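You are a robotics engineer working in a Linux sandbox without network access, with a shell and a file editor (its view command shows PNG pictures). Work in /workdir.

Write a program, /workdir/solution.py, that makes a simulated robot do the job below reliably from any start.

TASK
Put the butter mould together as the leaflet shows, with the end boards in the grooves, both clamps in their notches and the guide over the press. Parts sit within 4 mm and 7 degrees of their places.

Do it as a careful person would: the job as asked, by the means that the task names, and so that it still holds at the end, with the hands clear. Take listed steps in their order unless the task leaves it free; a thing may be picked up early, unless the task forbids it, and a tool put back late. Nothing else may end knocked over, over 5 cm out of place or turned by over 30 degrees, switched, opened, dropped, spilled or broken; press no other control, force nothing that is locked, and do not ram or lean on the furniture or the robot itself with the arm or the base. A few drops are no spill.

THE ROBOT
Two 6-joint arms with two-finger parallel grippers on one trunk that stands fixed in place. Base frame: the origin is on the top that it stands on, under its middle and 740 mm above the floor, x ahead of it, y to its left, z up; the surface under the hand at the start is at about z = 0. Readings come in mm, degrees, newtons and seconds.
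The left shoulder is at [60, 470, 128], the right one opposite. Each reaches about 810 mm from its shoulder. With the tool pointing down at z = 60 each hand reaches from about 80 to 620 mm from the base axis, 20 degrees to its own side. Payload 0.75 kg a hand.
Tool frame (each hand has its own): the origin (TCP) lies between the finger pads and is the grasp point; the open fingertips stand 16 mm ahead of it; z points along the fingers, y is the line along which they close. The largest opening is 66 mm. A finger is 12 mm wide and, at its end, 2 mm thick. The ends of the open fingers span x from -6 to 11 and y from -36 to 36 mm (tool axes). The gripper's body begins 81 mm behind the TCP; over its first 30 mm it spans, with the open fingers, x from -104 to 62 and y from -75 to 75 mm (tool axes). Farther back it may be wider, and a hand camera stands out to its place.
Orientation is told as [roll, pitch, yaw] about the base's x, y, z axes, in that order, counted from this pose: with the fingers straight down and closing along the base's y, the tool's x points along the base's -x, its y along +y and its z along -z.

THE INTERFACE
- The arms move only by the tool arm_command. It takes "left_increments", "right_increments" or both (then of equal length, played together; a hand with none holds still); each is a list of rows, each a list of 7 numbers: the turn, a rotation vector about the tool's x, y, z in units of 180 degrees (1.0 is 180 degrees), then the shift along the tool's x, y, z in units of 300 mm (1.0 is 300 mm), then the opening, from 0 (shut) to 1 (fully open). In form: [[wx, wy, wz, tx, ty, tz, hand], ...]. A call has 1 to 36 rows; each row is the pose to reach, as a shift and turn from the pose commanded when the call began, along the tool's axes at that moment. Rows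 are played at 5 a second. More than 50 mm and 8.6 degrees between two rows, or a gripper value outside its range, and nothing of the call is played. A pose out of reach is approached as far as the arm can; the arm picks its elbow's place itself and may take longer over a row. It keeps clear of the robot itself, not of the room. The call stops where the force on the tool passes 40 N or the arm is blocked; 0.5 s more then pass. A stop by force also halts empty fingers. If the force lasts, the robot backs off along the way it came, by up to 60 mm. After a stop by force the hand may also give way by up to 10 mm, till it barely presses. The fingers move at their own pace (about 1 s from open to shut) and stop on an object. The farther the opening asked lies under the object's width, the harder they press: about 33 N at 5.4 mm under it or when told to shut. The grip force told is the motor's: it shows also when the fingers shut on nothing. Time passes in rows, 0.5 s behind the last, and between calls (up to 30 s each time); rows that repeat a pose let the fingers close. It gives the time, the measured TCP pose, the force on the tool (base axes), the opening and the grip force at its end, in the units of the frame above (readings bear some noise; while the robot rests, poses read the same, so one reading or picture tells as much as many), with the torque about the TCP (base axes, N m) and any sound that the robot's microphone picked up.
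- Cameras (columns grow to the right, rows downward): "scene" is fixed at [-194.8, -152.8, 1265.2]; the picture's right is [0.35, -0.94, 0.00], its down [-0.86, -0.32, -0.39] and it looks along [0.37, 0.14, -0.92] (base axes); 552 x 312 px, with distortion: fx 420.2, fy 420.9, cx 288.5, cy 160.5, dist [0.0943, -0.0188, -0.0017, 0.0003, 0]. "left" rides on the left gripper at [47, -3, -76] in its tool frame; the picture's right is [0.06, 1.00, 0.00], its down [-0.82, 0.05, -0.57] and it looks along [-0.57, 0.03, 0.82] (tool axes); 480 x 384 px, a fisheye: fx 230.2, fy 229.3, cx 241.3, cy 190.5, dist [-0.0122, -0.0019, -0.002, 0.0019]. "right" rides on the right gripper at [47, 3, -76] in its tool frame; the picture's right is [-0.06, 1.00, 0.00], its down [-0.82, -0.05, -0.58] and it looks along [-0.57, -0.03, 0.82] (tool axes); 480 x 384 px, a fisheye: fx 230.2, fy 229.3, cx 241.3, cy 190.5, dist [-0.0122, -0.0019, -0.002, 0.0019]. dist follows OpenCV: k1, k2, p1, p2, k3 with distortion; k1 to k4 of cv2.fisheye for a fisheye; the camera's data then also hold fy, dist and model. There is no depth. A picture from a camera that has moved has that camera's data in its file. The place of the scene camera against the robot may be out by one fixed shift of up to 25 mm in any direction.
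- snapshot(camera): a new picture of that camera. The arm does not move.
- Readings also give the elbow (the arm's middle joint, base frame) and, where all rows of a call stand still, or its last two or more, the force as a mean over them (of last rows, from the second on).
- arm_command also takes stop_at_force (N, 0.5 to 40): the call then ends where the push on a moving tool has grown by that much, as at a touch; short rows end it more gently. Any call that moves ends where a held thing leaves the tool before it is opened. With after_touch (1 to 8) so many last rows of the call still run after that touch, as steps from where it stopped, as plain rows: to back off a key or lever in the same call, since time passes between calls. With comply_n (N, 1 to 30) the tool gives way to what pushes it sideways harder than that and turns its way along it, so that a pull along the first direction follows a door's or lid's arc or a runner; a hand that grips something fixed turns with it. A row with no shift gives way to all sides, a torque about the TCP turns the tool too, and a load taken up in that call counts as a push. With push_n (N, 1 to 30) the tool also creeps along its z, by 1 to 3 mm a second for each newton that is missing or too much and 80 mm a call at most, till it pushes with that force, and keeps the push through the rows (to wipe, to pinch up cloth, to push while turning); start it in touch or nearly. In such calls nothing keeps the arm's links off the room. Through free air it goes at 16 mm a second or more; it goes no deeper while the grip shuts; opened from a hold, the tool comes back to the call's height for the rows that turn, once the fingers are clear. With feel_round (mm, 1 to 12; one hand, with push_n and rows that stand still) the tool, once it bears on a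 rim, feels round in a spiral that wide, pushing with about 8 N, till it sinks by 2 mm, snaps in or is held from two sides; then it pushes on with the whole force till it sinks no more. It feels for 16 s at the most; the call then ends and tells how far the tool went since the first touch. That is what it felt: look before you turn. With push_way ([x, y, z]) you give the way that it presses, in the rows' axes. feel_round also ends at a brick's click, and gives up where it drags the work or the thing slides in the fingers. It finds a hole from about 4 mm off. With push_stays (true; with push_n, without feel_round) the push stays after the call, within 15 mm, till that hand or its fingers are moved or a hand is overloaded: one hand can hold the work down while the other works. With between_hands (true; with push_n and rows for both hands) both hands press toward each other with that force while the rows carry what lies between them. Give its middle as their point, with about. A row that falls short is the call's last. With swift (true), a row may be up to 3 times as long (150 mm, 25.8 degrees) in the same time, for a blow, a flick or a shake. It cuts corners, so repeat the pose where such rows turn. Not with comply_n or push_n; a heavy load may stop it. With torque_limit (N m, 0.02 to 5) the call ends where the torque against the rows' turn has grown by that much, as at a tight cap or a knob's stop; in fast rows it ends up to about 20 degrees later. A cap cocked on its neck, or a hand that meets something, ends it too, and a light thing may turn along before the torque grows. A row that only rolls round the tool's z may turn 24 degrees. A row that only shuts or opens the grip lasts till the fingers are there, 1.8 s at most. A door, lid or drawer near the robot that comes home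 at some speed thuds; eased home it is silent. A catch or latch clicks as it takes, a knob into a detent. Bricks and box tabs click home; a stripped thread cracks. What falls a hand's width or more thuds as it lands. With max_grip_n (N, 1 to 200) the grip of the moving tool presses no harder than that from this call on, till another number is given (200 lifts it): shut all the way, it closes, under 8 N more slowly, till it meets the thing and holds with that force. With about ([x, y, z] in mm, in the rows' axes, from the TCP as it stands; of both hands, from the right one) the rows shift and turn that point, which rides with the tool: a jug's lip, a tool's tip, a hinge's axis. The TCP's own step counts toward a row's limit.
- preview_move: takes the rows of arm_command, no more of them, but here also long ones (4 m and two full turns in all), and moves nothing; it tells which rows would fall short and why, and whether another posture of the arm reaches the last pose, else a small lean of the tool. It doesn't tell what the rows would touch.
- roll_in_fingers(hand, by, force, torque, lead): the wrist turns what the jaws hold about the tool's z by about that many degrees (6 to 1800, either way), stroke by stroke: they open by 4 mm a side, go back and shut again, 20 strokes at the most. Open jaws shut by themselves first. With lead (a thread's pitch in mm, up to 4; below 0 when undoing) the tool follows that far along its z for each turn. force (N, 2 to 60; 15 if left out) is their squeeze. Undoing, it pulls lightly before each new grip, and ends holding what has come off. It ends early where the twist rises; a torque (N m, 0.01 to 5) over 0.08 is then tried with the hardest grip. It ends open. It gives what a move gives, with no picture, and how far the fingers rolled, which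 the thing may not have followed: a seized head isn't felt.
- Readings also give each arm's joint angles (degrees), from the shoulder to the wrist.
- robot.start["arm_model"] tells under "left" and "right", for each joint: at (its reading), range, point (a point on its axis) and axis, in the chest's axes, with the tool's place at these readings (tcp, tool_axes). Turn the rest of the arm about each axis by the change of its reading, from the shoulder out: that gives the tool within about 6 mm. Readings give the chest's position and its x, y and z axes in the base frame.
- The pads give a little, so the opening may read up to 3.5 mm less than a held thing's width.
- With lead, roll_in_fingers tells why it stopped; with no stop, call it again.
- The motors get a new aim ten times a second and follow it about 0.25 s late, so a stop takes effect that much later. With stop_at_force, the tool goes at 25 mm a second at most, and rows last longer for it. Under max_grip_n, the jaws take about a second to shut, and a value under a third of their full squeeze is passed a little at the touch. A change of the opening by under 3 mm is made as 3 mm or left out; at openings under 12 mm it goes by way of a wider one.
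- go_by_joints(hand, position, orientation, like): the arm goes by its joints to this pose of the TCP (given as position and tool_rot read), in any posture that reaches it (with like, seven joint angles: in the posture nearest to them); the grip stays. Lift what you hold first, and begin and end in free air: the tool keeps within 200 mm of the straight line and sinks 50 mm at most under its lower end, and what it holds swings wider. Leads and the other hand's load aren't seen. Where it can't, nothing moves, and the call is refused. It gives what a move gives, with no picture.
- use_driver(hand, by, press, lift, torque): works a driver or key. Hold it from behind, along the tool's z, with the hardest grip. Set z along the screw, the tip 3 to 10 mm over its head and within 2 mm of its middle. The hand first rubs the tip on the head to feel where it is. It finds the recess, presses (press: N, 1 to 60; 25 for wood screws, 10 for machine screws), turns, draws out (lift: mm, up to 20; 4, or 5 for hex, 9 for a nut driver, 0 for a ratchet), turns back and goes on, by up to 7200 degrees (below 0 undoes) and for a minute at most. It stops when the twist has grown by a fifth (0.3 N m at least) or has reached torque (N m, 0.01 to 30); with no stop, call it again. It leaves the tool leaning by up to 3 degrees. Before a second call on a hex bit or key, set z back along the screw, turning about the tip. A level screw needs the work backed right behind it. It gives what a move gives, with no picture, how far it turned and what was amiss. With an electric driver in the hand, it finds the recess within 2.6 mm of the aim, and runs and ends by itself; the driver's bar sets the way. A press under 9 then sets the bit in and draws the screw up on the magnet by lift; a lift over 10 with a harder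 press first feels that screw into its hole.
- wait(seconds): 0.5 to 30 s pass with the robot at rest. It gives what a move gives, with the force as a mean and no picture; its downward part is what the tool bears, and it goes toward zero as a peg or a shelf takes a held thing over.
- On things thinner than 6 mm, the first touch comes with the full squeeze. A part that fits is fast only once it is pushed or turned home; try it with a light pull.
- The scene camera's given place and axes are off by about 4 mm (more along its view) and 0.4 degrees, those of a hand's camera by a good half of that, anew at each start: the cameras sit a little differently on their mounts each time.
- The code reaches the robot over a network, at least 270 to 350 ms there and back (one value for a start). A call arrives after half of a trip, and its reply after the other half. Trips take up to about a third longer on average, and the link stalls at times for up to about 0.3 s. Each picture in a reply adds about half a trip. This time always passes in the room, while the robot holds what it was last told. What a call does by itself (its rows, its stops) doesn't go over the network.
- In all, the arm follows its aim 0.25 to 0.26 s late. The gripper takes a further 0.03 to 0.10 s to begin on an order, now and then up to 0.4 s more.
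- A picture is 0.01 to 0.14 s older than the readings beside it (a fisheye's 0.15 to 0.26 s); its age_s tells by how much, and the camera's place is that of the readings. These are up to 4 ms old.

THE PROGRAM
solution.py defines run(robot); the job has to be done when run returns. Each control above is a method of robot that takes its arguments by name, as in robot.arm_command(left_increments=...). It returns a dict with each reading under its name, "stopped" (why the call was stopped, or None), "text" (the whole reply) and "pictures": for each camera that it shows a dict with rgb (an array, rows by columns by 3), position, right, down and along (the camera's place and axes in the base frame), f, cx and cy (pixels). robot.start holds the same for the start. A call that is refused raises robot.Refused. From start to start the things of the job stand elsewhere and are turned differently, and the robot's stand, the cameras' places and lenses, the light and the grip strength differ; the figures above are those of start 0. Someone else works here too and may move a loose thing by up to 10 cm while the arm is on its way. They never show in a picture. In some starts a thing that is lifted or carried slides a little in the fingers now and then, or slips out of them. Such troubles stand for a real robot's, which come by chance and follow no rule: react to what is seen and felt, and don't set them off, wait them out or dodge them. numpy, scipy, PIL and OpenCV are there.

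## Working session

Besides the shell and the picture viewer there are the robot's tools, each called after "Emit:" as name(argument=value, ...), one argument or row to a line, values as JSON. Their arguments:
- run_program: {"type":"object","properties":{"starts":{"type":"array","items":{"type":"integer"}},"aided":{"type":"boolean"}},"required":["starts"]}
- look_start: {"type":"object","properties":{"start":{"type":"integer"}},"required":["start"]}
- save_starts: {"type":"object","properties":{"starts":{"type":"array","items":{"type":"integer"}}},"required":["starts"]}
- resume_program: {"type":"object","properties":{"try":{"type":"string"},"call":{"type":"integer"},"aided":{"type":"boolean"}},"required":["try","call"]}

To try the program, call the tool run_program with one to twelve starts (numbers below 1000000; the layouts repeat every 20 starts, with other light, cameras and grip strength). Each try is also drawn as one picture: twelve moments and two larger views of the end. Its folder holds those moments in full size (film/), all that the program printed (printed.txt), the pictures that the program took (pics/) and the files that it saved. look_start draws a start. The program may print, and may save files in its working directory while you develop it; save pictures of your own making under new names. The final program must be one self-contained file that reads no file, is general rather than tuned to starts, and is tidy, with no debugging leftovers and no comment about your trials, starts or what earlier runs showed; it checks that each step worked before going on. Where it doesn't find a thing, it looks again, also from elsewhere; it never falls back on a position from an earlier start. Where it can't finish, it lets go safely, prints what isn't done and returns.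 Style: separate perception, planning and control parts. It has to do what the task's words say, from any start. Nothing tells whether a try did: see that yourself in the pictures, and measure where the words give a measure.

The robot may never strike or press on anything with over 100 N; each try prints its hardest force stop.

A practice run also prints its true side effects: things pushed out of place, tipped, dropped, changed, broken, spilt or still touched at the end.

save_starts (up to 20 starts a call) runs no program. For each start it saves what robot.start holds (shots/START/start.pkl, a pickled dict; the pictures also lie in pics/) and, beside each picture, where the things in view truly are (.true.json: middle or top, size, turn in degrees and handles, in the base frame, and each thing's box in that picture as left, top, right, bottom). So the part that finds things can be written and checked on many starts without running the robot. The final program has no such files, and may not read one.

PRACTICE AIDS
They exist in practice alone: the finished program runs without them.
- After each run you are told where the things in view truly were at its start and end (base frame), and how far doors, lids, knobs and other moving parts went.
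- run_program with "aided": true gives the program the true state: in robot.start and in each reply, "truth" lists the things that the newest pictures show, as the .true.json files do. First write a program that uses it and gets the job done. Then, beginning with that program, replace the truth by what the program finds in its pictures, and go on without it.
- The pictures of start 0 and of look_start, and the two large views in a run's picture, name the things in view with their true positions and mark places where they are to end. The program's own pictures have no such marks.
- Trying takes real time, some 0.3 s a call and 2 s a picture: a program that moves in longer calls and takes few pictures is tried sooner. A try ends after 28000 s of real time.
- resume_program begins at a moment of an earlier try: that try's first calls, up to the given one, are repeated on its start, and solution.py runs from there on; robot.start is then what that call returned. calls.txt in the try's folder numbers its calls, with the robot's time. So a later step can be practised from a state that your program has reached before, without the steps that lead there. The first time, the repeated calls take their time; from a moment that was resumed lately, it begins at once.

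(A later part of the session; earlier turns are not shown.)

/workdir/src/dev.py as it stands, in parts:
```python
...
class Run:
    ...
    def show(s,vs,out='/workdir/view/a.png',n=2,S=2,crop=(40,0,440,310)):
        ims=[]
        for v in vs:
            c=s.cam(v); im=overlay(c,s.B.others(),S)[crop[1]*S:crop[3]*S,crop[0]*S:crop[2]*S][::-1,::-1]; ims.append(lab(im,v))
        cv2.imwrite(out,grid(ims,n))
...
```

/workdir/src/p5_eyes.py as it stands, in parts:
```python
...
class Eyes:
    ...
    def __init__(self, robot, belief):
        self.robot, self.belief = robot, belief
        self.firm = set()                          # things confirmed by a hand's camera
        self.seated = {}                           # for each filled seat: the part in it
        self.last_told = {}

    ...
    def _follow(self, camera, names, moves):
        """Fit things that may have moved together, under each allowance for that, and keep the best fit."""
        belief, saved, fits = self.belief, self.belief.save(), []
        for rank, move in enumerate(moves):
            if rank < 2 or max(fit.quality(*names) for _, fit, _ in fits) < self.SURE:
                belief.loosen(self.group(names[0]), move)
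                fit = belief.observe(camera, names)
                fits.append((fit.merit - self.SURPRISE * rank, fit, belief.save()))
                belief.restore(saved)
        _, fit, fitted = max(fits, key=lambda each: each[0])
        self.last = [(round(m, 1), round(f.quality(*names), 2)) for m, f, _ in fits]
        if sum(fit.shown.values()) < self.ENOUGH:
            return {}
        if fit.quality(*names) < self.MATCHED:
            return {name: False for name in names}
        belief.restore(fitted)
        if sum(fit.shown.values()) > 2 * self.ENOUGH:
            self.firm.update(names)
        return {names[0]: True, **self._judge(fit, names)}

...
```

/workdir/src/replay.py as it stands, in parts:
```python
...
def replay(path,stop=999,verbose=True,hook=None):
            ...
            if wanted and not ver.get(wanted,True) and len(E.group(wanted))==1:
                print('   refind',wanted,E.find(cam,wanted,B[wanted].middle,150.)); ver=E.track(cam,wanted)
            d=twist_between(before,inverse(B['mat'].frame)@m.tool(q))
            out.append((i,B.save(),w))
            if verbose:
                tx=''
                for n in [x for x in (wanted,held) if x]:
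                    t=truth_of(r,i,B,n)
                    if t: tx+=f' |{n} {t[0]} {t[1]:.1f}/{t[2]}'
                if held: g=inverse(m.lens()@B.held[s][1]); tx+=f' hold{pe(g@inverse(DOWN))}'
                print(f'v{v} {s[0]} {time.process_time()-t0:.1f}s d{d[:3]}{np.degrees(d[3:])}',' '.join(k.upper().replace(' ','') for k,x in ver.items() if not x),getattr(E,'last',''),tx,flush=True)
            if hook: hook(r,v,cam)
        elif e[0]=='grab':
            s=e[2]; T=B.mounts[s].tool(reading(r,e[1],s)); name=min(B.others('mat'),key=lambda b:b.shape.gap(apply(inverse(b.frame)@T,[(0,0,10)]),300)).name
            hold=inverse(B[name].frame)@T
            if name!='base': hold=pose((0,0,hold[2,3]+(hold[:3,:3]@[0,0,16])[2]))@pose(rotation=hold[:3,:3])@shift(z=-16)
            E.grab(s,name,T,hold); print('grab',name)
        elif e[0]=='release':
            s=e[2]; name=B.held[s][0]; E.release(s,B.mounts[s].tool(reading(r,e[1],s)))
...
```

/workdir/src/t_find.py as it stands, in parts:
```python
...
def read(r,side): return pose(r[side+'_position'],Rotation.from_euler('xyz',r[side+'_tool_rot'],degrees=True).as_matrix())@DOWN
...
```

```bash
cd /workdir && sed -i 's/self.last = \[(round(m, 1), round(f.quality(\*names), 2)) for m, f, _ in fits\]/self.last[names[0]] = " ".join("%.0f:%.2f" % (m, f.quality(*names)) for m, f, _ in fits)/; s/        self.last_told = {}/        self.last_told = {}\n        self.last = {}/' src/p5_eyes.py && sed -i "s/getattr(E,'last',''),tx/tx/; s/tx+=f' |{n} {t\[0\]} {t\[1\]:.1f}\/{t\[2\]}'/tx+=f' |{n} <{E.last.get(n)}> {t[0]} {t[1]:.1f}\/{t[2]}'/" src/replay.py && sed 's/np.float64//g' view/r4.txt | cut -c1-230 | tail -n +22; cat > src/t1.py <<'E'
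exec(open('/workdir/src/dev.py').read())
r=Run('009_start1'); r.views=pickle.load(open('view/009_start1.views','rb'))
r.show([24,25,27,28,32,33],S=3,n=3,crop=(140,20,340,300))
E
OMP_NUM_THREADS=1 python3 src/t1.py
```

```text
v16 l 0.3s d[-0.3  0.3  0.1][-0.   0.  -0.1]  [((2.3), (0.89)), ((0.9), (0.89))]  |side 2 [1.4 1.  0.6] 0.9/0 hold[-0.4 -0.5 67.2 -0.2 -0.5 -0.2]
v17 l 0.7s d[ 0.6 -0.2 -0.1][-0.  -0.1 -0.1] SIDE1 [((-12.8), (0.69)), ((-14.3), (0.68)), ((-15.6), (0.69))]  |base [-0.2  0.3 -0.2] 0.5/1 |side 2 [-0.7 -0.2 -0.1] 1.2/2 hold[-0.5 -0.2 67.1 -0.2 -0.7 -0.1]
v18 l 0.7s d[-0.1  0.  -0.4][-0.  0. -0.] SIDE1 [((-8.5), (0.7)), ((-11.4), (0.7)), ((-13.9), (0.7))]  |base [-0.2  0.3 -0.2] 0.5/1 |side 2 [-0.7  0.  -0.3] 0.6/1 hold[-0.4 -0.3 67.  -0.3 -0.7 -0. ]
v19 l 0.7s d[ 0.1 -0.   0.2][ 0.  0. -0.] SIDE1 [((-7.6), (0.69)), ((-9.8), (0.69)), ((-12.2), (0.69))]  |base [-0.2  0.3 -0.2] 0.5/1 |side 2 [-0.4  0.5  0.1] 1.0/1 hold[-0.7 -0.1 66.9 -0.4 -1.1  0. ]
release side 2 side +y [0.7 0.4]
v20 l 1.1s d[-0.2 -0.1 -0.1][-0.  -0.1 -0.1]  [((-6.5), (0.74)), ((-8.8), (0.74)), ((-12.8), (0.73))]  |base [-0.3  0.3 -0.1] 0.6/1
v21 r 0.7s d[-23.5  11.3   3.1][ 2.7 -0.9 -0.9]  [((3.8), (0.87)), ((1.6), (0.86))]  |end 1 [-2.6  0.7 -0.1] 0.3/0
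v22 r 0.2s d[ 0.2 -1.5 -1.1][-0.1  0.1  0. ]  [((7.3), (0.97)), ((5.0), (0.97))]  |end 1 [-2.7  0.9 -0.1] 0.3/0
grab end 1
v23 r 0.3s d[-0.  -0.  -0.2][-0.1 -0.   0.1]  [((-3.8), (0.72)), ((-5.7), (0.72))]  |end 1 [-2.3  0.2 -0.2] 0.4/0 hold[-0.9  3.  59.8 -0.9 -5.7 -0.1]
v24 r 1.1s d[ 6.7  0.  -0.7][ 0.2 -0.1  0.1]  [((-5.8), (0.75)), ((-6.2), (0.74)), ((-7.9), (0.75))]  |base [-0.6  0.7  0. ] 0.8/1 |end 1 [-1.2  1.2  0.6] 1.5/2 hold[ 2.9  3.7 59.5 -0.7 -5.6 -0. ]
v25 r 1.0s d[0.1 0.  0.3][ 0. -0.  0.] SIDE1 [((-38.4), (0.63)), ((-40.4), (0.63)), ((-41.7), (0.63))]  |base [-0.7  0.6  0.3] 0.9/1 |end 1 [-1.2  1.2  0.9] 0.8/1 hold[ 2.7  3.7 59.8 -0.5 -5.6 -0. ]
v26 r 1.1s d[ 0.4 -0.3 -1. ][ 0.2  0.  -0.1] SIDE1 [((-73.3), (0.61)), ((-65.3), (0.6)), ((-46.2), (0.61))]  |base [-0.6 -1.4  0.8] 0.6/1 |end 1 [-1.   0.8 -0.4] 0.9/1 hold[ 2.8  3.2 59.5 -0.3 -5.5 -0. ]
release end 1 end +x [4.4 1.4]
v27 r 1.2s d[-0.  -0.3  0.5][-0.1  0.  -0. ] SIDE1 [((-31.1), (0.64)), ((-32.8), (0.63)), ((-37.2), (0.61))]  |base [-0.5  0.2  0.4] 0.5/1
v28 r 0.2s d[-0.1 -0.6  0.5][-0.2  0.2  0. ]  [((-0.1), (0.93)), ((4.7), (0.94))]  |end 2 [ 0.3  0.8 -0.4] 0.3/0
v29 r 0.2s d[-0.  -0.1  0.1][-0.1  0.1 -0.1]  [((9.7), (0.94)), ((7.2), (0.94))]  |end 2 [ 0.3  0.9 -0.4] 0.2/0
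grab end 2
v30 r 0.3s d[-2.4 -0.7 -0.3][-0.1 -0.1  0.1]  [((-4.1), (0.79)), ((-5.5), (0.79))]  |end 2 [-2.5 -0.   0.1] 0.3/0 hold[ -4.8   2.7  61.1  -0.6 -17.9   0. ]
v31 r 1.1s d[ 2.  -4.5 -0.4][ 0.1 -0.3  0.1] SIDE1 [((-34.9), (0.58)), ((-35.7), (0.59)), ((-37.1), (0.59))]  |base [-0.1  0.7 -0. ] 0.8/1 |end 2 [-0.7 -0.5  0.8] 1.3/1 hold[ -5.1   1.2  60.1  -0.5 -17.8  -0.1]
v32 r 1.1s d[ 0.1 -0.2 -0.3][-0.   0.   0.1] SIDE1 [((-14.9), (0.66)), ((-18.3), (0.66)), ((-20.0), (0.66))]  |base [-0.1  0.6 -0.1] 0.7/1 |end 2 [-0.4 -0.1  1.1] 0.8/1 hold[ -5.2   1.1  60.   -0.3 -17.9  -0. ]
v33 r 1.0s d[ 0.1 -0.2 -0. ][ 0.1 -0.  -0.1] SIDE1 [((-31.0), (0.66)), ((-30.5), (0.66)), ((-32.0), (0.66))]  |base [-0.7  0.1  0.1] 0.9/1 |end 2 [-0.5 -0.1  0.2] 1.5/1 hold[ -5.2   0.8  60.   -0.2 -17.9  -0. ]
release end 2 end -x [1.8 1.2]
v34 r 0.8s d[ 0.3 -0.7  0.1][-0.  -0.   0.1]  [((-0.3), (0.84)), ((-2.2), (0.84))]  |base [-0.4 -1.   0.5] 1.0/1
v35 r 0.3s d[-0.8 -3.6  0.6][0.1 0.3 0.1]  [((4.6), (0.96)), ((3.0), (0.95))]  |clamp 1 [-1.5 -1.9 -0.2] 0.2/0
v36 r 0.2s d[ 0.1 -0.1  0.3][ 0.  -0.1  0.1]  [((5.2), (0.92)), ((2.9), (0.92))]  |clamp 1 [-1.6 -1.7 -0.1] 0.2/0
grab clamp 1
v37 r 0.2s d[-0.2  0.   0.5][-0.1 -0.1  0. ]  [((-0.2), (0.78)), ((-2.4), (0.78))]  |clamp 1 [-1.2 -0.8  0.2] 0.6/2 hold[-2.7 -0.  42.8  0.5 -6.1  0. ]
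v38 r 0.8s d[-0.4  0.4  0.2][-0.1  0.   0.1]  [((6.0), (0.86)), ((5.0), (0.86))]  |base [-0.8  0.5  0.5] 0.8/1 |clamp 1 [-1.3  1.   0.3] 1.3/1 hold[-2.8 -0.1 42.5  0.5 -6.1 -0. ]
v39 r 0.7s d[-0.3 -0.1  0. ][-0. -0.  0.]  [((8.9), (0.83)), ((6.0), (0.83))]  |base [-0.8  0.6  0.6] 0.8/1 |clamp 1 [-0.8  1.  -0.4] 1.2/1 hold[-2.8 -0.1 42.6  0.5 -6.1 -0. ]
v40 r 0.7s d[ 0.3 -0.1 -0. ][0. 0. 0.]  [((7.6), (0.85)), ((5.8), (0.85))]  |base [-0.9  0.7  0.6] 0.8/1 |clamp 1 [-1.7  0.6 -0.2] 3.0/3 hold[-2.3 -0.2 42.2  0.6 -3.8 -0.2]
v41 r 0.7s d[-0.2 -0.2  0.2][-0.   0.   0.1]  [((10.6), (0.85)), ((8.6), (0.85))]  |base [-1.  -0.1  0.6] 0.8/1 |clamp 1 [-2.   0.5 -0.2] 1.2/2 hold[-2.1 -0.2 42.1  0.6 -3.2 -0.2]
v42 r 0.6s d[ 0.   0.  -0.1][-0.  0. -0.]  [((6.7), (0.83)), ((3.7), (0.82))]  |base [-0.8  0.   0.6] 0.8/1 |clamp 1 [-1.9  0.2  0.1] 0.9/1 hold[-1.9 -0.2 41.8  0.6 -2.5 -0.2]
v43 r 0.6s d[-0.1 -0.1  0.1][ 0. -0.  0.]  [((11.9), (0.86)), ((9.1), (0.85))]  |base [-0.8  0.2  0.6] 0.8/1 |clamp 1 [-1.4  0.7  0.3] 3.9/4 hold[-1.  -0.2 41.6  0.6  1.2 -0.2]
v44 r 1.4s d[ 0.5  0.1 -0.5][ 0.1 -0.  -0.1] SIDE2 [((-6.8), (0.73)), ((-43.7), (0.79)), ((-28.2), (0.8))]  |base [-0.6  0.4  0.5] 0.7/1 |clamp 1 [-0.9  0.5 -0.5] 0.6/0 hold[-1.  -0.1 41.7  0.6  0.9 -0.3]
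release clamp 1 clamp +x [3.7 1.1]
v45 r 1.1s d[-0.4  0.2  0.5][-0.1  0.  -0.1]  [((5.8), (0.82)), ((3.3), (0.82))]  |base [-0.5  0.1  0.4] 0.7/1
v46 r 1.3s d[ 0.5 -1.5  0.1][ 0.1  0.1 -0. ] SIDE1 [((-2.6), (0.81)), ((-3.8), (0.81))]  |clamp 2 [-2.2 -1.  -1.1] 1.0/0
v47 r 1.3s d[ 0.4 -0.3 -0.6][-0.   0.1 -0. ] SIDE1 [((-4.4), (0.72)), ((-5.1), (0.71)), ((-7.1), (0.72))]  |clamp 2 [-1.8 -0.3 -1.2] 1.0/0
grab clamp 2
v48 r 0.3s d[-0.2 -0.5 -0.1][ 0. -0.  0.]  [((-4.2), (0.67)), ((-6.4), (0.67))]  |clamp 2 [-1.8 -1.6 -1.9] 2.3/2 hold[ -6.4  -0.6  45.7   0.9 -20.   -0.8]
v49 r 1.4s d[ 0.4 -0.4  0.4][-0.1  0.   0. ]  [((-7.5), (0.75)), ((-27.6), (0.79)), ((-29.0), (0.79))]  |base [-0.4  0.4  0.3] 0.7/1 |clamp 2 [-0.2  0.   0.7] 1.9/1 hold[ -5.6  -0.5  43.9   0.8 -19.   -0.4]
v50 r 1.2s d[ 0.1 -0.1 -0. ][ 0. -0. -0.] CLAMP2 [((-9.6), (0.75)), ((-23.5), (0.77)), ((-26.3), (0.81))]  |base [-0.1  0.2  0.5] 0.8/1 |clamp 2 [-0.8  0.1  0.6] 1.3/0 hold[ -5.6  -0.5  43.9   0.8 -19.   -0.4]
v51 r 1.1s d[-0.  -0.2 -0.3][-0.  -0.1 -0. ] CLAMP2 SIDE1 SIDE2 CLAMP1 [((-39.6), (0.6)), ((-38.4), (0.59)), ((-39.0), (0.58))]  |base [-0.5 -1.1  0.9] 0.8/1 |clamp 2 [-0.6 -0.4  0.5] 1.2/0 hold[ -5.5  -0.5  43.8   0.8 -19.   -0.4
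release clamp 2 clamp -x [4.6 0.7]
v52 r 1.5s d[-0.2 -0.3  0.2][ 0. -0.  0.] CLAMP2 [((-30.0), (0.71)), ((-33.2), (0.71)), ((-35.3), (0.71))]  |base [-0.7 -1.2  1.3] 0.9/1
v53 l 0.2s d[0.2 0.7 0.4][-0.   0.2  0.1]  [((13.2), (0.94)), ((12.8), (0.95))]  |press [ 1.5 -0.3 -0.3] 0.5/0
v54 l 0.2s d[-0.  -0.1  0. ][-0. -0. -0.]  [((10.9), (0.95)), ((10.9), (0.95))]  |press [ 1.6 -1.  -0.4] 0.6/0
grab press
v55 l 0.2s d[-0.  -0.1 -0. ][-0.  0.  0.]  [((5.4), (0.92)), ((5.3), (0.92))]  |press [ 1.9 -2.8 -0.7] 1.8/0 hold[  2.4   0.4  90.1  -0.   -1.8 179.6]
v56 l 0.8s d[ 0.2 -0.3  0. ][-0. -0. -0.] SIDE2 [((-2.4), (0.77)), ((-5.0), (0.77)), ((-7.6), (0.77))]  |base [-0.4 -0.5 -0. ] 0.9/1 |press [ 0.2  0.5 -0.9] 1.0/3 hold[  2.6   0.4  90.    0.   -2.  179.6]
v57 l 0.9s d[ 0.1 -0.3 -0.1][-0.  0.  0.] SIDE2 [((-2.2), (0.74)), ((-4.2), (0.74)), ((-8.9), (0.73))]  |base [-0.4 -0.4 -0. ] 0.9/1 |press [ 0.9  0.4 -1.1] 1.2/3 hold[  2.5   0.4  90.   -0.   -1.8 179.6]
v58 l 1.0s d[-0.  -0.3  0. ][ 0. -0.  0.]  [((-3.6), (0.79)), ((-4.9), (0.8)), ((-7.1), (0.8))]  |base [-0.4 -0.2 -0. ] 0.9/1 |press [ 2.4 -0.1 -0.9] 3.3/2 hold[  2.4   0.7  89.7   0.5  -1.7 179.5]
release press press [5.  2.5]
v59 l 0.9s d[-0.1  0.1 -0.1][-0.1  0.   0. ] PRESS [((3.1), (0.8)), ((-0.3), (0.79))]  |base [-0.6  0.1 -0.1] 0.9/1
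v60 l 0.7s d[ 0.5  0.2 -0.3][-0.1  0.1  0. ] END2 [((6.1), (0.86)), ((3.6), (0.86))]  |guide [-0.6 -1.5 -0.7] 1.5/0
v61 l 0.6s d[ 0.  -0.1 -0.5][-0.1  0.   0. ] END2 [((6.2), (0.86)), ((4.0), (0.86))]  |guide [-0.5 -1.3 -0.8] 1.4/0
grab guide
v62 l 0.6s d[ 0.  -0.1  0. ][ 0.  0. -0.] END2 BASE [((6.7), (0.87)), ((4.4), (0.87))]  |guide [-0.1 -1.7 -0.6] 0.2/0 hold[   2.6    0.1   28.6    0.6  -11.9 -179.9]
v63 l 1.1s d[-0.1 -0.1  0.2][-0.1  0.   0.1] SIDE1 PRESS [((3.9), (0.82)), ((1.5), (0.82))]  |base [-0.3  0.5 -0.2] 1.0/1 |guide [-0.2  0.3  0.4] 0.3/0 hold[   2.5    0.2   28.4    0.7  -11.8 -179.9]
```

View /workdir/view/a.png

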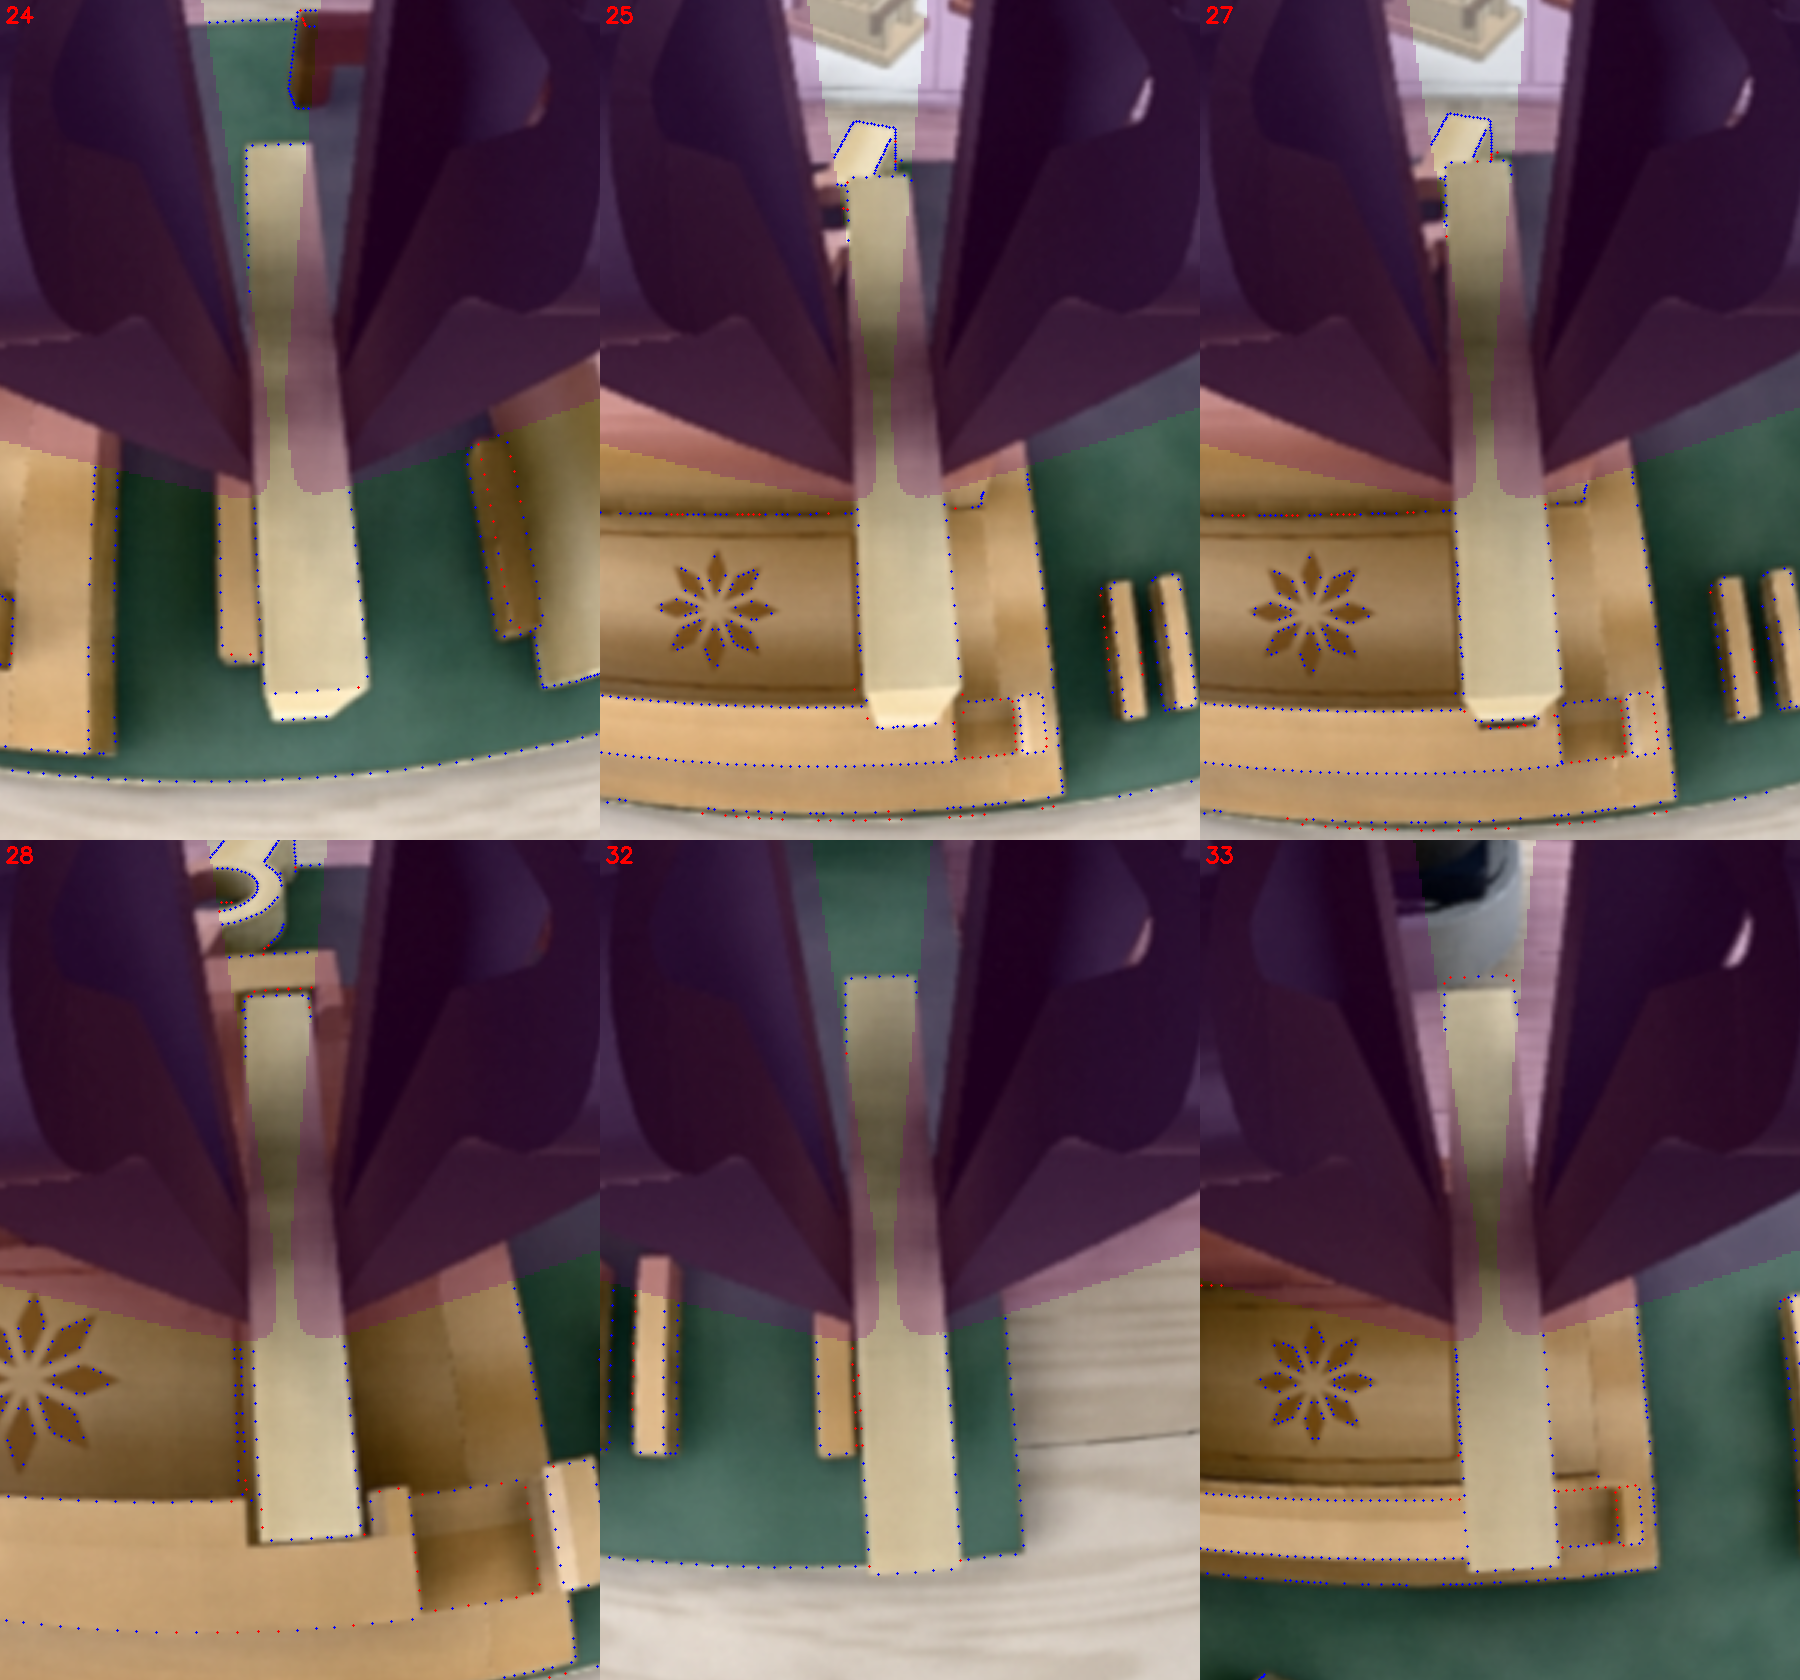

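```bash
cd /workdir; ls; ls src; wc -l src/*.py; cat build.sh
```

```text
build.sh
old
pics
runs
shots
solution.py
src
start0
view
an4.py
bundle.py
dev.py
explore2.py
explore3.py
explore_lib.py
fingerfit.py
fit0.py
kin0.py
kinfit.py
ortho.py
p0_head.py
p1_geom.py
p2_parts.py
p3_fit.py
p4_belief.py
p5_eyes.py
p6_arm.py
p7_plan.py
p8_job.py
plot.py
replay.py
shapes0.py
t1.py
t_find.py
t_plan.py
viewer.py
wrap.py
    20 src/an4.py
    63 src/bundle.py
    45 src/dev.py
    53 src/explore2.py
    46 src/explore3.py
    48 src/explore_lib.py
    19 src/fingerfit.py
    33 src/fit0.py
    30 src/kin0.py
    23 src/kinfit.py
    16 src/ortho.py
    16 src/p0_head.py
   220 src/p1_geom.py
   140 src/p2_parts.py
   297 src/p3_fit.py
   176 src/p4_belief.py
   264 src/p5_eyes.py
   122 src/p6_arm.py
   191 src/p7_plan.py
   289 src/p8_job.py
    14 src/plot.py
    74 src/replay.py
    29 src/shapes0.py
     3 src/t1.py
    25 src/t_find.py
    19 src/t_plan.py
    28 src/viewer.py
    45 src/wrap.py
  2348 total
#!/bin/bash
cd /workdir; cat src/p[0-9]_*.py > solution.py; [ "$1" = final ] || cat src/wrap.py >> solution.py; python3 -c "import ast;ast.parse(open('solution.py').read())"; wc -l solution.py
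```

```bash
cd /workdir; cat src/p0*.py src/p1*.py src/p2*.py
```

```text
"""Assemble the butter mould: sides, end boards, clamps, press and guide, in the leaflet's order.

The program has four parts: geometry (frames, the arms, the shapes of the things), perception
(fitting those shapes to pictures), control (moving the soft arms exactly) and planning (the job).
Lengths are in mm, angles in degrees unless a name says otherwise, poses are 4 x 4 matrices.
"""
import itertools
import math
from dataclasses import dataclass

import cv2
import numpy as np
from scipy.linalg import block_diag
from scipy.spatial import ConvexHull
from scipy.spatial.transform import Rotation


# ======================================================================================
# Geometry: frames
# ======================================================================================

def turn(axis, degrees):
    """Pose that turns about 'x', 'y' or 'z'."""
    first, second = {"x": (1, 2), "y": (2, 0), "z": (0, 1)}[axis]
    result = np.eye(4)
    result[first, first] = result[second, second] = math.cos(math.radians(degrees))
    result[second, first] = math.sin(math.radians(degrees))
    result[first, second] = -result[second, first]
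    return result


def shift(x=0.0, y=0.0, z=0.0):
    return pose((x, y, z))


def pose(position=(0.0, 0.0, 0.0), rotation=None):
    result = np.eye(4)
    result[:3, 3] = position
    if rotation is not None:
        result[:3, :3] = rotation
    return result


def inverse(frame):
    return pose(-frame[:3, :3].T @ frame[:3, 3], frame[:3, :3].T)


def apply(frame, points):
    return np.asarray(points, float) @ frame[:3, :3].T + frame[:3, 3]


def unit(vectors):
    return vectors / (np.linalg.norm(vectors, axis=-1, keepdims=True) + 1e-12)


def wrap(degrees, period=360.0):
    return (degrees + period / 2) % period - period / 2


def heading(frame):
    """Direction of the frame's x axis seen from above."""
    return float(np.degrees(np.arctan2(frame[1, 0], frame[0, 0])))


def lean(frame):
    """Angle between the frame's z axis and the vertical."""
    return float(np.degrees(np.arccos(np.clip(frame[2, 2], -1.0, 1.0))))


def motion(twist):
    """Pose that shifts by twist[:3] and turns by the rotation vector twist[3:] (radians)."""
    return pose(twist[:3], cv2.Rodrigues(np.array(twist[3:], float))[0])


def nudged(frame, twist, pivot=None):
    """The frame shifted by twist[:3] and turned by twist[3:] (radians) about a pivot."""
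    pivot = frame[:3, 3] if pivot is None else pivot
    rotation = motion(twist)[:3, :3]
    return pose(pivot + twist[:3] + rotation @ (frame[:3, 3] - pivot), rotation @ frame[:3, :3])


def twist_between(start, end):
    """The twist that nudges start into end."""
    rotation = Rotation.from_matrix(end[:3, :3] @ start[:3, :3].T).as_rotvec()
    return np.concatenate([end[:3, 3] - start[:3, 3], rotation])


def between(start, end, count):
    """Evenly spaced poses after start, up to end."""
    twist = twist_between(start, end)
    return [nudged(start, twist * k / count) for k in range(1, count + 1)]


def distance(start, end):
    """(mm, degrees) between two poses."""
    twist = twist_between(start, end)
    return float(np.linalg.norm(twist[:3])), float(np.degrees(np.linalg.norm(twist[3:])))


def spread(mm, degrees, frame=np.eye(4)):
    """Covariance of a twist from its standard deviations (one value, or three along a frame's axes)."""
    root = np.kron(np.eye(2), frame[:3, :3]) * np.concatenate([np.broadcast_to(mm, 3), np.radians(np.broadcast_to(degrees, 3))])
    return root @ root.T


# ======================================================================================
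# Geometry: shapes made of convex pieces
# ======================================================================================

COLOURS = {"wood": (225, 180, 122), "pale": (225, 208, 160), "dark": (80, 45, 20),
           "groove": (95, 45, 16), "slot": (125, 88, 45), "print": (160, 104, 42),
           "rack": (170, 125, 70), "felt": (52, 84, 66), "table": (196, 182, 168)}
MATERIALS = list(COLOURS)


def box(x, y, z, material):
    return np.array([(a, b, c) for a in x for b in y for c in z], float), material


def prism(outline, axis, span, material):
    """A convex outline drawn out along an axis (0, 1 or 2)."""
    return np.array([np.insert(np.array(p, float), axis, s) for p in outline for s in span]), material


def round_piece(rings, material, facets=20):
    """A convex turned piece from (radius, height) pairs."""
    angles = np.arange(facets) * 2 * np.pi / facets
    return np.array([(r * np.cos(a), r * np.sin(a), z) for r, z in rings for a in angles]), material


def mirrored(pieces, axis):
    flip = np.where(np.arange(3) == axis, -1.0, 1.0)
    return pieces + [(corners * flip, material) for corners, material in pieces]


def placed(pieces, frame):
    return [(apply(frame, corners), material) for corners, material in pieces]


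class Shape:
    """A union of convex pieces, with points along every edge that may show in a picture."""

    def __init__(self, pieces, spacing=2.0):
        planes, edges = [], []
        for corners, _ in pieces:
            hull = ConvexHull(corners)
            planes.append(hull.equations[np.unique(hull.equations.round(4) + 0.0, axis=0, return_index=True)[1]])
            edges += self._edges(hull)
        counts = [len(p) for p in planes]
        self.planes = np.vstack(planes)
        self.first_plane = np.concatenate([[0], np.cumsum(counts)[:-1]])
        self.piece_of_plane = np.repeat(np.arange(len(pieces)), counts)
        self.material = np.array([MATERIALS.index(m) for _, m in pieces])
        self.corners = np.vstack([c for c, _ in pieces])
        self.low, self.high = self.corners.min(0), self.corners.max(0)
        self.middle = (self.low + self.high) / 2
        self._sample(edges, spacing)
        self.skin = self._skin(pieces)

    @staticmethod
    def _skin(pieces, spacing=8.0):
        """Points all over the pieces' faces, about one in each cube of that size, and their corners."""
        points = []
        for corners, _ in pieces:
            for triangle in corners[ConvexHull(corners).simplices]:
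                count = int(np.ptp(triangle, axis=0).max() / spacing * 1.5) + 1
                shares = [(i, j, count - i - j) for i in range(count + 1) for j in range(count + 1 - i)]
                points.append(np.array(shares) / count @ triangle)
        points = np.vstack(points)
        corners = np.vstack([c for c, _ in pieces])
        return np.vstack([points[np.unique(np.round(points / spacing), axis=0, return_index=True)[1]],
                          corners[ConvexHull(corners).vertices]])

    @staticmethod
    def _edges(hull):
        found = []
        for facet, neighbours in enumerate(hull.neighbors):
            for k, other in enumerate(neighbours):
                normals = hull.equations[[facet, other], :3]
                if other > facet and normals[0] @ normals[1] < 0.9999:
                    found.append((hull.points[np.delete(hull.simplices[facet], k)], normals))
        return found

    def _sample(self, edges, spacing):
        points, tangents, normals = [], [], []
        for (start, end), pair in edges:
            count = int(round(np.linalg.norm(end - start) / spacing))
            for fraction in (np.arange(count) + 0.5) / max(count, 1):
                points.append(start + fraction * (end - start))
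                tangents.append(unit(end - start))
                normals.append(pair)
        points, tangents, normals = np.array(points), np.array(tangents), np.array(normals)
        across = np.cross(tangents, normals[:, 0])
        angles = (np.arange(12) + 0.5) * np.pi / 6
        ring = np.array([self._material_at(points + 0.4 * (np.cos(a) * normals[:, 0] + np.sin(a) * across))
                         for a in angles]).T
        solid = (ring >= 0).sum(1)
        mixed = ring.max(1) != np.where(ring >= 0, ring, 99).min(1)
        curved = np.einsum("ij,ij->i", normals[:, 0], normals[:, 1]) > 0.85
        keep = np.flatnonzero((solid < 12) & ((solid != 6) | mixed | curved))
        keep = keep[np.random.default_rng(0).permutation(len(keep))]
        self.points, self.tangents, self.normals = points[keep], tangents[keep], normals[keep]
        self.curved = curved[keep]

    def _material_at(self, points):
        inside = np.maximum.reduceat(points @ self.planes[:, :3].T + self.planes[:, 3], self.first_plane, axis=1) < 0
        last = inside.shape[1] - 1 - inside[:, ::-1].argmax(1)
        return np.where(inside.any(1), self.material[last], -1)

    def gap(self, points, enough=30.0):
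        """The least distance of the points (own frame) from the shape, below zero inside it."""
        points = points[((points > self.low - enough) & (points < self.high + enough)).all(1)]
        if not len(points):
            return enough
        outside = self.planes[:, :3] @ points.T + self.planes[:, 3:]
        return min(float(np.maximum.reduceat(outside, self.first_plane).min()), enough)

    def cast(self, origin, rays):
        """For rays from a point (own frame): distance to the first hit, its normal and material."""
        depth = np.full(len(rays), np.inf)
        normal, material = np.zeros((len(rays), 3)), np.zeros(len(rays), int)
        bounds = (np.array([self.low, self.high])[:, None] - origin) / np.where(rays == 0, 1e-12, rays)
        near = np.flatnonzero(np.maximum(bounds.min(0).max(1), 0) <= bounds.max(0).min(1))
        if len(near):
            slope = (self.planes[:, :3] @ rays[near].T).astype(np.float32)
            slope[slope == 0] = 1e-12
            reach = -(self.planes[:, :3] @ origin + self.planes[:, 3]).astype(np.float32)[:, None] / slope
            entries = np.where(slope < 0, reach, -np.inf)
            enter = np.maximum.reduceat(entries, self.first_plane)
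            leave = np.minimum.reduceat(np.where(slope > 0, reach, np.inf), self.first_plane)
            enter[(enter > leave) | (enter < 0)] = np.inf
            piece = enter.argmin(0)
            plane = np.where(self.piece_of_plane[:, None] == piece, entries, -np.inf).argmax(0)
            depth[near], normal[near], material[near] = enter.min(0), self.planes[plane, :3], self.material[piece]
        return depth, normal, material

# ======================================================================================
# Geometry: the mould's parts (origin under the middle, x along the length) and the mat
# ======================================================================================

MAT_HALF, MAT_TOP = np.array([155.0, 270.0]), 11.0
BASE_TOP, SLOT_FLOOR, SLOT_Y = 24.0, 15.0, 42.0
SIDE_TOP, NOTCH_FLOOR, GROOVE_X, NOTCH_X = 74.0, 66.0, 60.0, 77.0
CLAMP_LEG, GUIDE_LEG = 20.0, 12.0
FOOT = 1.5                                         # bevelled lower edges show this much higher

SIDE_RACKS = [shift(-55, 165, MAT_TOP) @ turn("z", 180), shift(-55, 240, MAT_TOP)]
END_RACKS = [shift(-100, -170, MAT_TOP), shift(-100, -235, MAT_TOP)]


def mat_pieces():
    x, y = MAT_HALF
    pieces = [box((-x, x), (-y, y), (0, MAT_TOP - 1), "rack"),
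              box((0.5 - x, x - 0.5), (0.5 - y, y - 0.5), (MAT_TOP - 1, MAT_TOP), "felt")]
    for rack in SIDE_RACKS:
        pieces += placed(mirrored([box((-50, 50), (7.5, 15.5), (0, 12), "rack")], 1), rack)
    for rack in END_RACKS:
        pieces += placed(mirrored([box((-25, 25), (5.5, 13.5), (0, 12), "rack")], 1), rack)
    return pieces


def base_pieces():
    end, inner, outer, lip = 90.6, SLOT_Y - 7.5, SLOT_Y + 7.5, BASE_TOP - 1.5
    length, deep, paint = (-end, end), (SLOT_FLOOR, lip), (BASE_TOP - 1, BASE_TOP + 0.02)
    pieces = [box((-108, 108), (-68, 68), (FOOT, SLOT_FLOOR), "wood"),
              prism([(side * y, z) for side in (-1, 1) for y, z in ((inner, SLOT_FLOOR), (inner, lip), (inner - 1.5, BASE_TOP))], 0, length, "wood")]
    pieces += mirrored([box((end, 108), (-68, 68), (SLOT_FLOOR, BASE_TOP), "wood")], 0)
    rim = prism([(outer, SLOT_FLOOR), (outer, lip), (outer + 1.5, BASE_TOP), (68, BASE_TOP), (68, SLOT_FLOOR)], 0, length, "wood")
    shadow = [box(length, (inner, outer), (SLOT_FLOOR - 1, SLOT_FLOOR + 0.02), "slot"),
              box(length, (inner - 1, inner + 0.02), deep, "slot"), box(length, (outer - 0.02, outer + 1), deep, "slot")]
    shadow += mirrored([box((end - 0.02, end + 1), (inner, outer), (SLOT_FLOOR, BASE_TOP - 0.02), "slot")], 0)
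    pieces += mirrored([rim, *shadow, box((-45, 45), (26, 27.3), paint, "print")], 1)
    pieces += mirrored([box((46, 47.3), (-25, 25), paint, "print")], 0)
    petal = [prism([(4, 0), (13, 3.4), (21.5, 0), (13, -3.4)], 2, paint, "print")]
    for angle in range(0, 360, 45):
        pieces += placed(petal, turn("z", angle))
    return pieces


def side_pieces():
    """The grooves are in the face toward +y."""
    thick, high = (-7, 7), (FOOT, SIDE_TOP)
    groove, notch = (GROOVE_X - 5.5, GROOVE_X + 5.5), (NOTCH_X - 7.5, NOTCH_X + 7.5)
    half = [box(groove, (-7, 2.5), high, "wood"), box(groove, (2, 2.52), (FOOT + 0.02, SIDE_TOP - 0.02), "groove"),
            box((groove[1], notch[0]), thick, high, "wood"), box(notch, thick, (FOOT, NOTCH_FLOOR), "wood"),
            box((notch[1], 90), thick, high, "wood")]
    return [box((-groove[0], groove[0]), thick, high, "wood")] + mirrored(half, 0)


def end_pieces():
    return [box((-39, 39), (-5, 5), (FOOT, 65), "pale")]


def clamp_pieces():
    leg = prism([(49.5, CLAMP_LEG), (63, CLAMP_LEG), (63, 0), (52.5, 0), (49.5, 5)], 1, (-7, 7), "dark")
    return [box((-63, 63), (-7, 7), (CLAMP_LEG, 38), "dark")] + mirrored([leg], 0)


def press_pieces():
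    return [box((-54, 54), (-34, 34), (FOOT, 12), "wood"), round_piece([(14, 12), (9.5, 22)], "wood"),
            round_piece([(9.5, 22), (9.5, 68)], "wood"),
            round_piece([(9.5, 66), (14, 72), (14, 94), (9, 99), (3, 100)], "wood")]


def guide_pieces():
    high, c, s = (GUIDE_LEG, 28), math.cos(math.radians(15)), math.sin(math.radians(15))
    sector = [prism([(15.5, 0), (24, 0), (24 * c, 24 * s), (15.5 * c, 15.5 * s)], 2, high, "pale")]
    ring = [piece for angle in range(0, 360, 15) for piece in placed(sector, turn("z", angle))]
    leg = prism([(50, GUIDE_LEG), (62, GUIDE_LEG), (62, 0), (53, 0), (50, 4)], 1, (-11, 11), "pale")
    return ring + mirrored([box((20, 62), (-11, 11), high, "pale"), leg], 0)


SHAPES = {"mat": Shape(mat_pieces(), 4.0), "base": Shape(base_pieces()), "side": Shape(side_pieces()),
          "end": Shape(end_pieces()), "clamp": Shape(clamp_pieces()), "press": Shape(press_pieces()),
          "guide": Shape(guide_pieces())}
NAMES = ["mat", "base", "side 1", "side 2", "end 1", "end 2", "clamp 1", "clamp 2", "press", "guide"]


def kind_of(name):
    return name.split()[0]


# ======================================================================================
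# Geometry: the arms (six joints, from the shoulder to the wrist) and their grippers
# ======================================================================================

SIDES = {"left": -1.0, "right": 1.0}
DOWN = turn("y", 180)                              # the tool's pose at zero roll, pitch and yaw
ELBOW_OFFSET, UPPER_ARM, FOREARM, HAND = 59.5, 300.0, 300.0, 199.8
FULL_OPENING, FINGERTIP = 66.0, 16.0


def shoulder(side):
    return np.array([60.0, -470.0 * SIDES[side], 128.0])


def tool_pose(side, joints):
    sign, q = SIDES[side], joints
    return (pose(shoulder(side)) @ turn("z", sign * q[0]) @ turn("y", q[1]) @ shift(ELBOW_OFFSET, 0, UPPER_ARM)
            @ turn("y", q[2]) @ shift(z=FOREARM) @ turn("z", sign * q[3]) @ turn("y", q[4])
            @ turn("z", sign * q[5]) @ shift(z=HAND))


def joint_angles(side, tool):
    """The joints for a tool pose, elbow up; out of reach they give the stretched arm."""
    sign, upper = SIDES[side], math.hypot(ELBOW_OFFSET, UPPER_ARM)
    wrist = tool[:3, 3] - HAND * tool[:3, 2] - shoulder(side)
    swing = math.degrees(math.atan2(wrist[1], wrist[0]))
    bend = math.acos(max(-1.0, min(1.0, (wrist @ wrist - upper ** 2 - FOREARM ** 2) / (2 * upper * FOREARM))))
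    offset = math.atan2(ELBOW_OFFSET, UPPER_ARM)
    raised = (math.atan2(math.hypot(wrist[0], wrist[1]), wrist[2]) - offset
              - math.atan2(FOREARM * math.sin(bend), upper + FOREARM * math.cos(bend)))
    rest = (turn("z", swing) @ turn("y", math.degrees(raised + bend + offset)))[:3, :3].T @ tool[:3, :3]
    return np.degrees([sign * math.radians(swing), raised, bend + offset, sign * math.atan2(rest[1, 2], rest[0, 2]),
                       math.acos(max(-1.0, min(1.0, rest[2, 2]))), sign * math.atan2(rest[2, 1], -rest[2, 0])])


def slack(joints):
    """How far the joints are from the limits that the program keeps to; below zero beyond them."""
    low, high = np.array([-40, -80, 20, -130, 12, -170]), np.array([110, 68, 150, 130, 123, 170])
    return float(min((joints - low).min(), (high - joints).min()))


FINGER_PIECES = [(np.array([(x, y, FINGERTIP) for x in (-6, 7) for y in (0, 2)]
                           + [(x, y, -46) for x in (-27, 27) for y in (5, 20)], float), "dark"),
                 box((-27, 28), (5, 24), (-81, -46), "dark")]
FINGER = Shape(FINGER_PIECES, 20.0)
PALM = Shape([box((-64, 64), (-77, 77), (-150, -81), "dark"), box((-120, -64), (-30, 30), (-150, -81), "dark")], 50.0)


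def finger_points(opening, points=FINGER.skin):
    """Points of both fingers in the tool's frame."""
    one = points + (0, opening / 2, 0)
    return one, one * (1, -1, 1)
```

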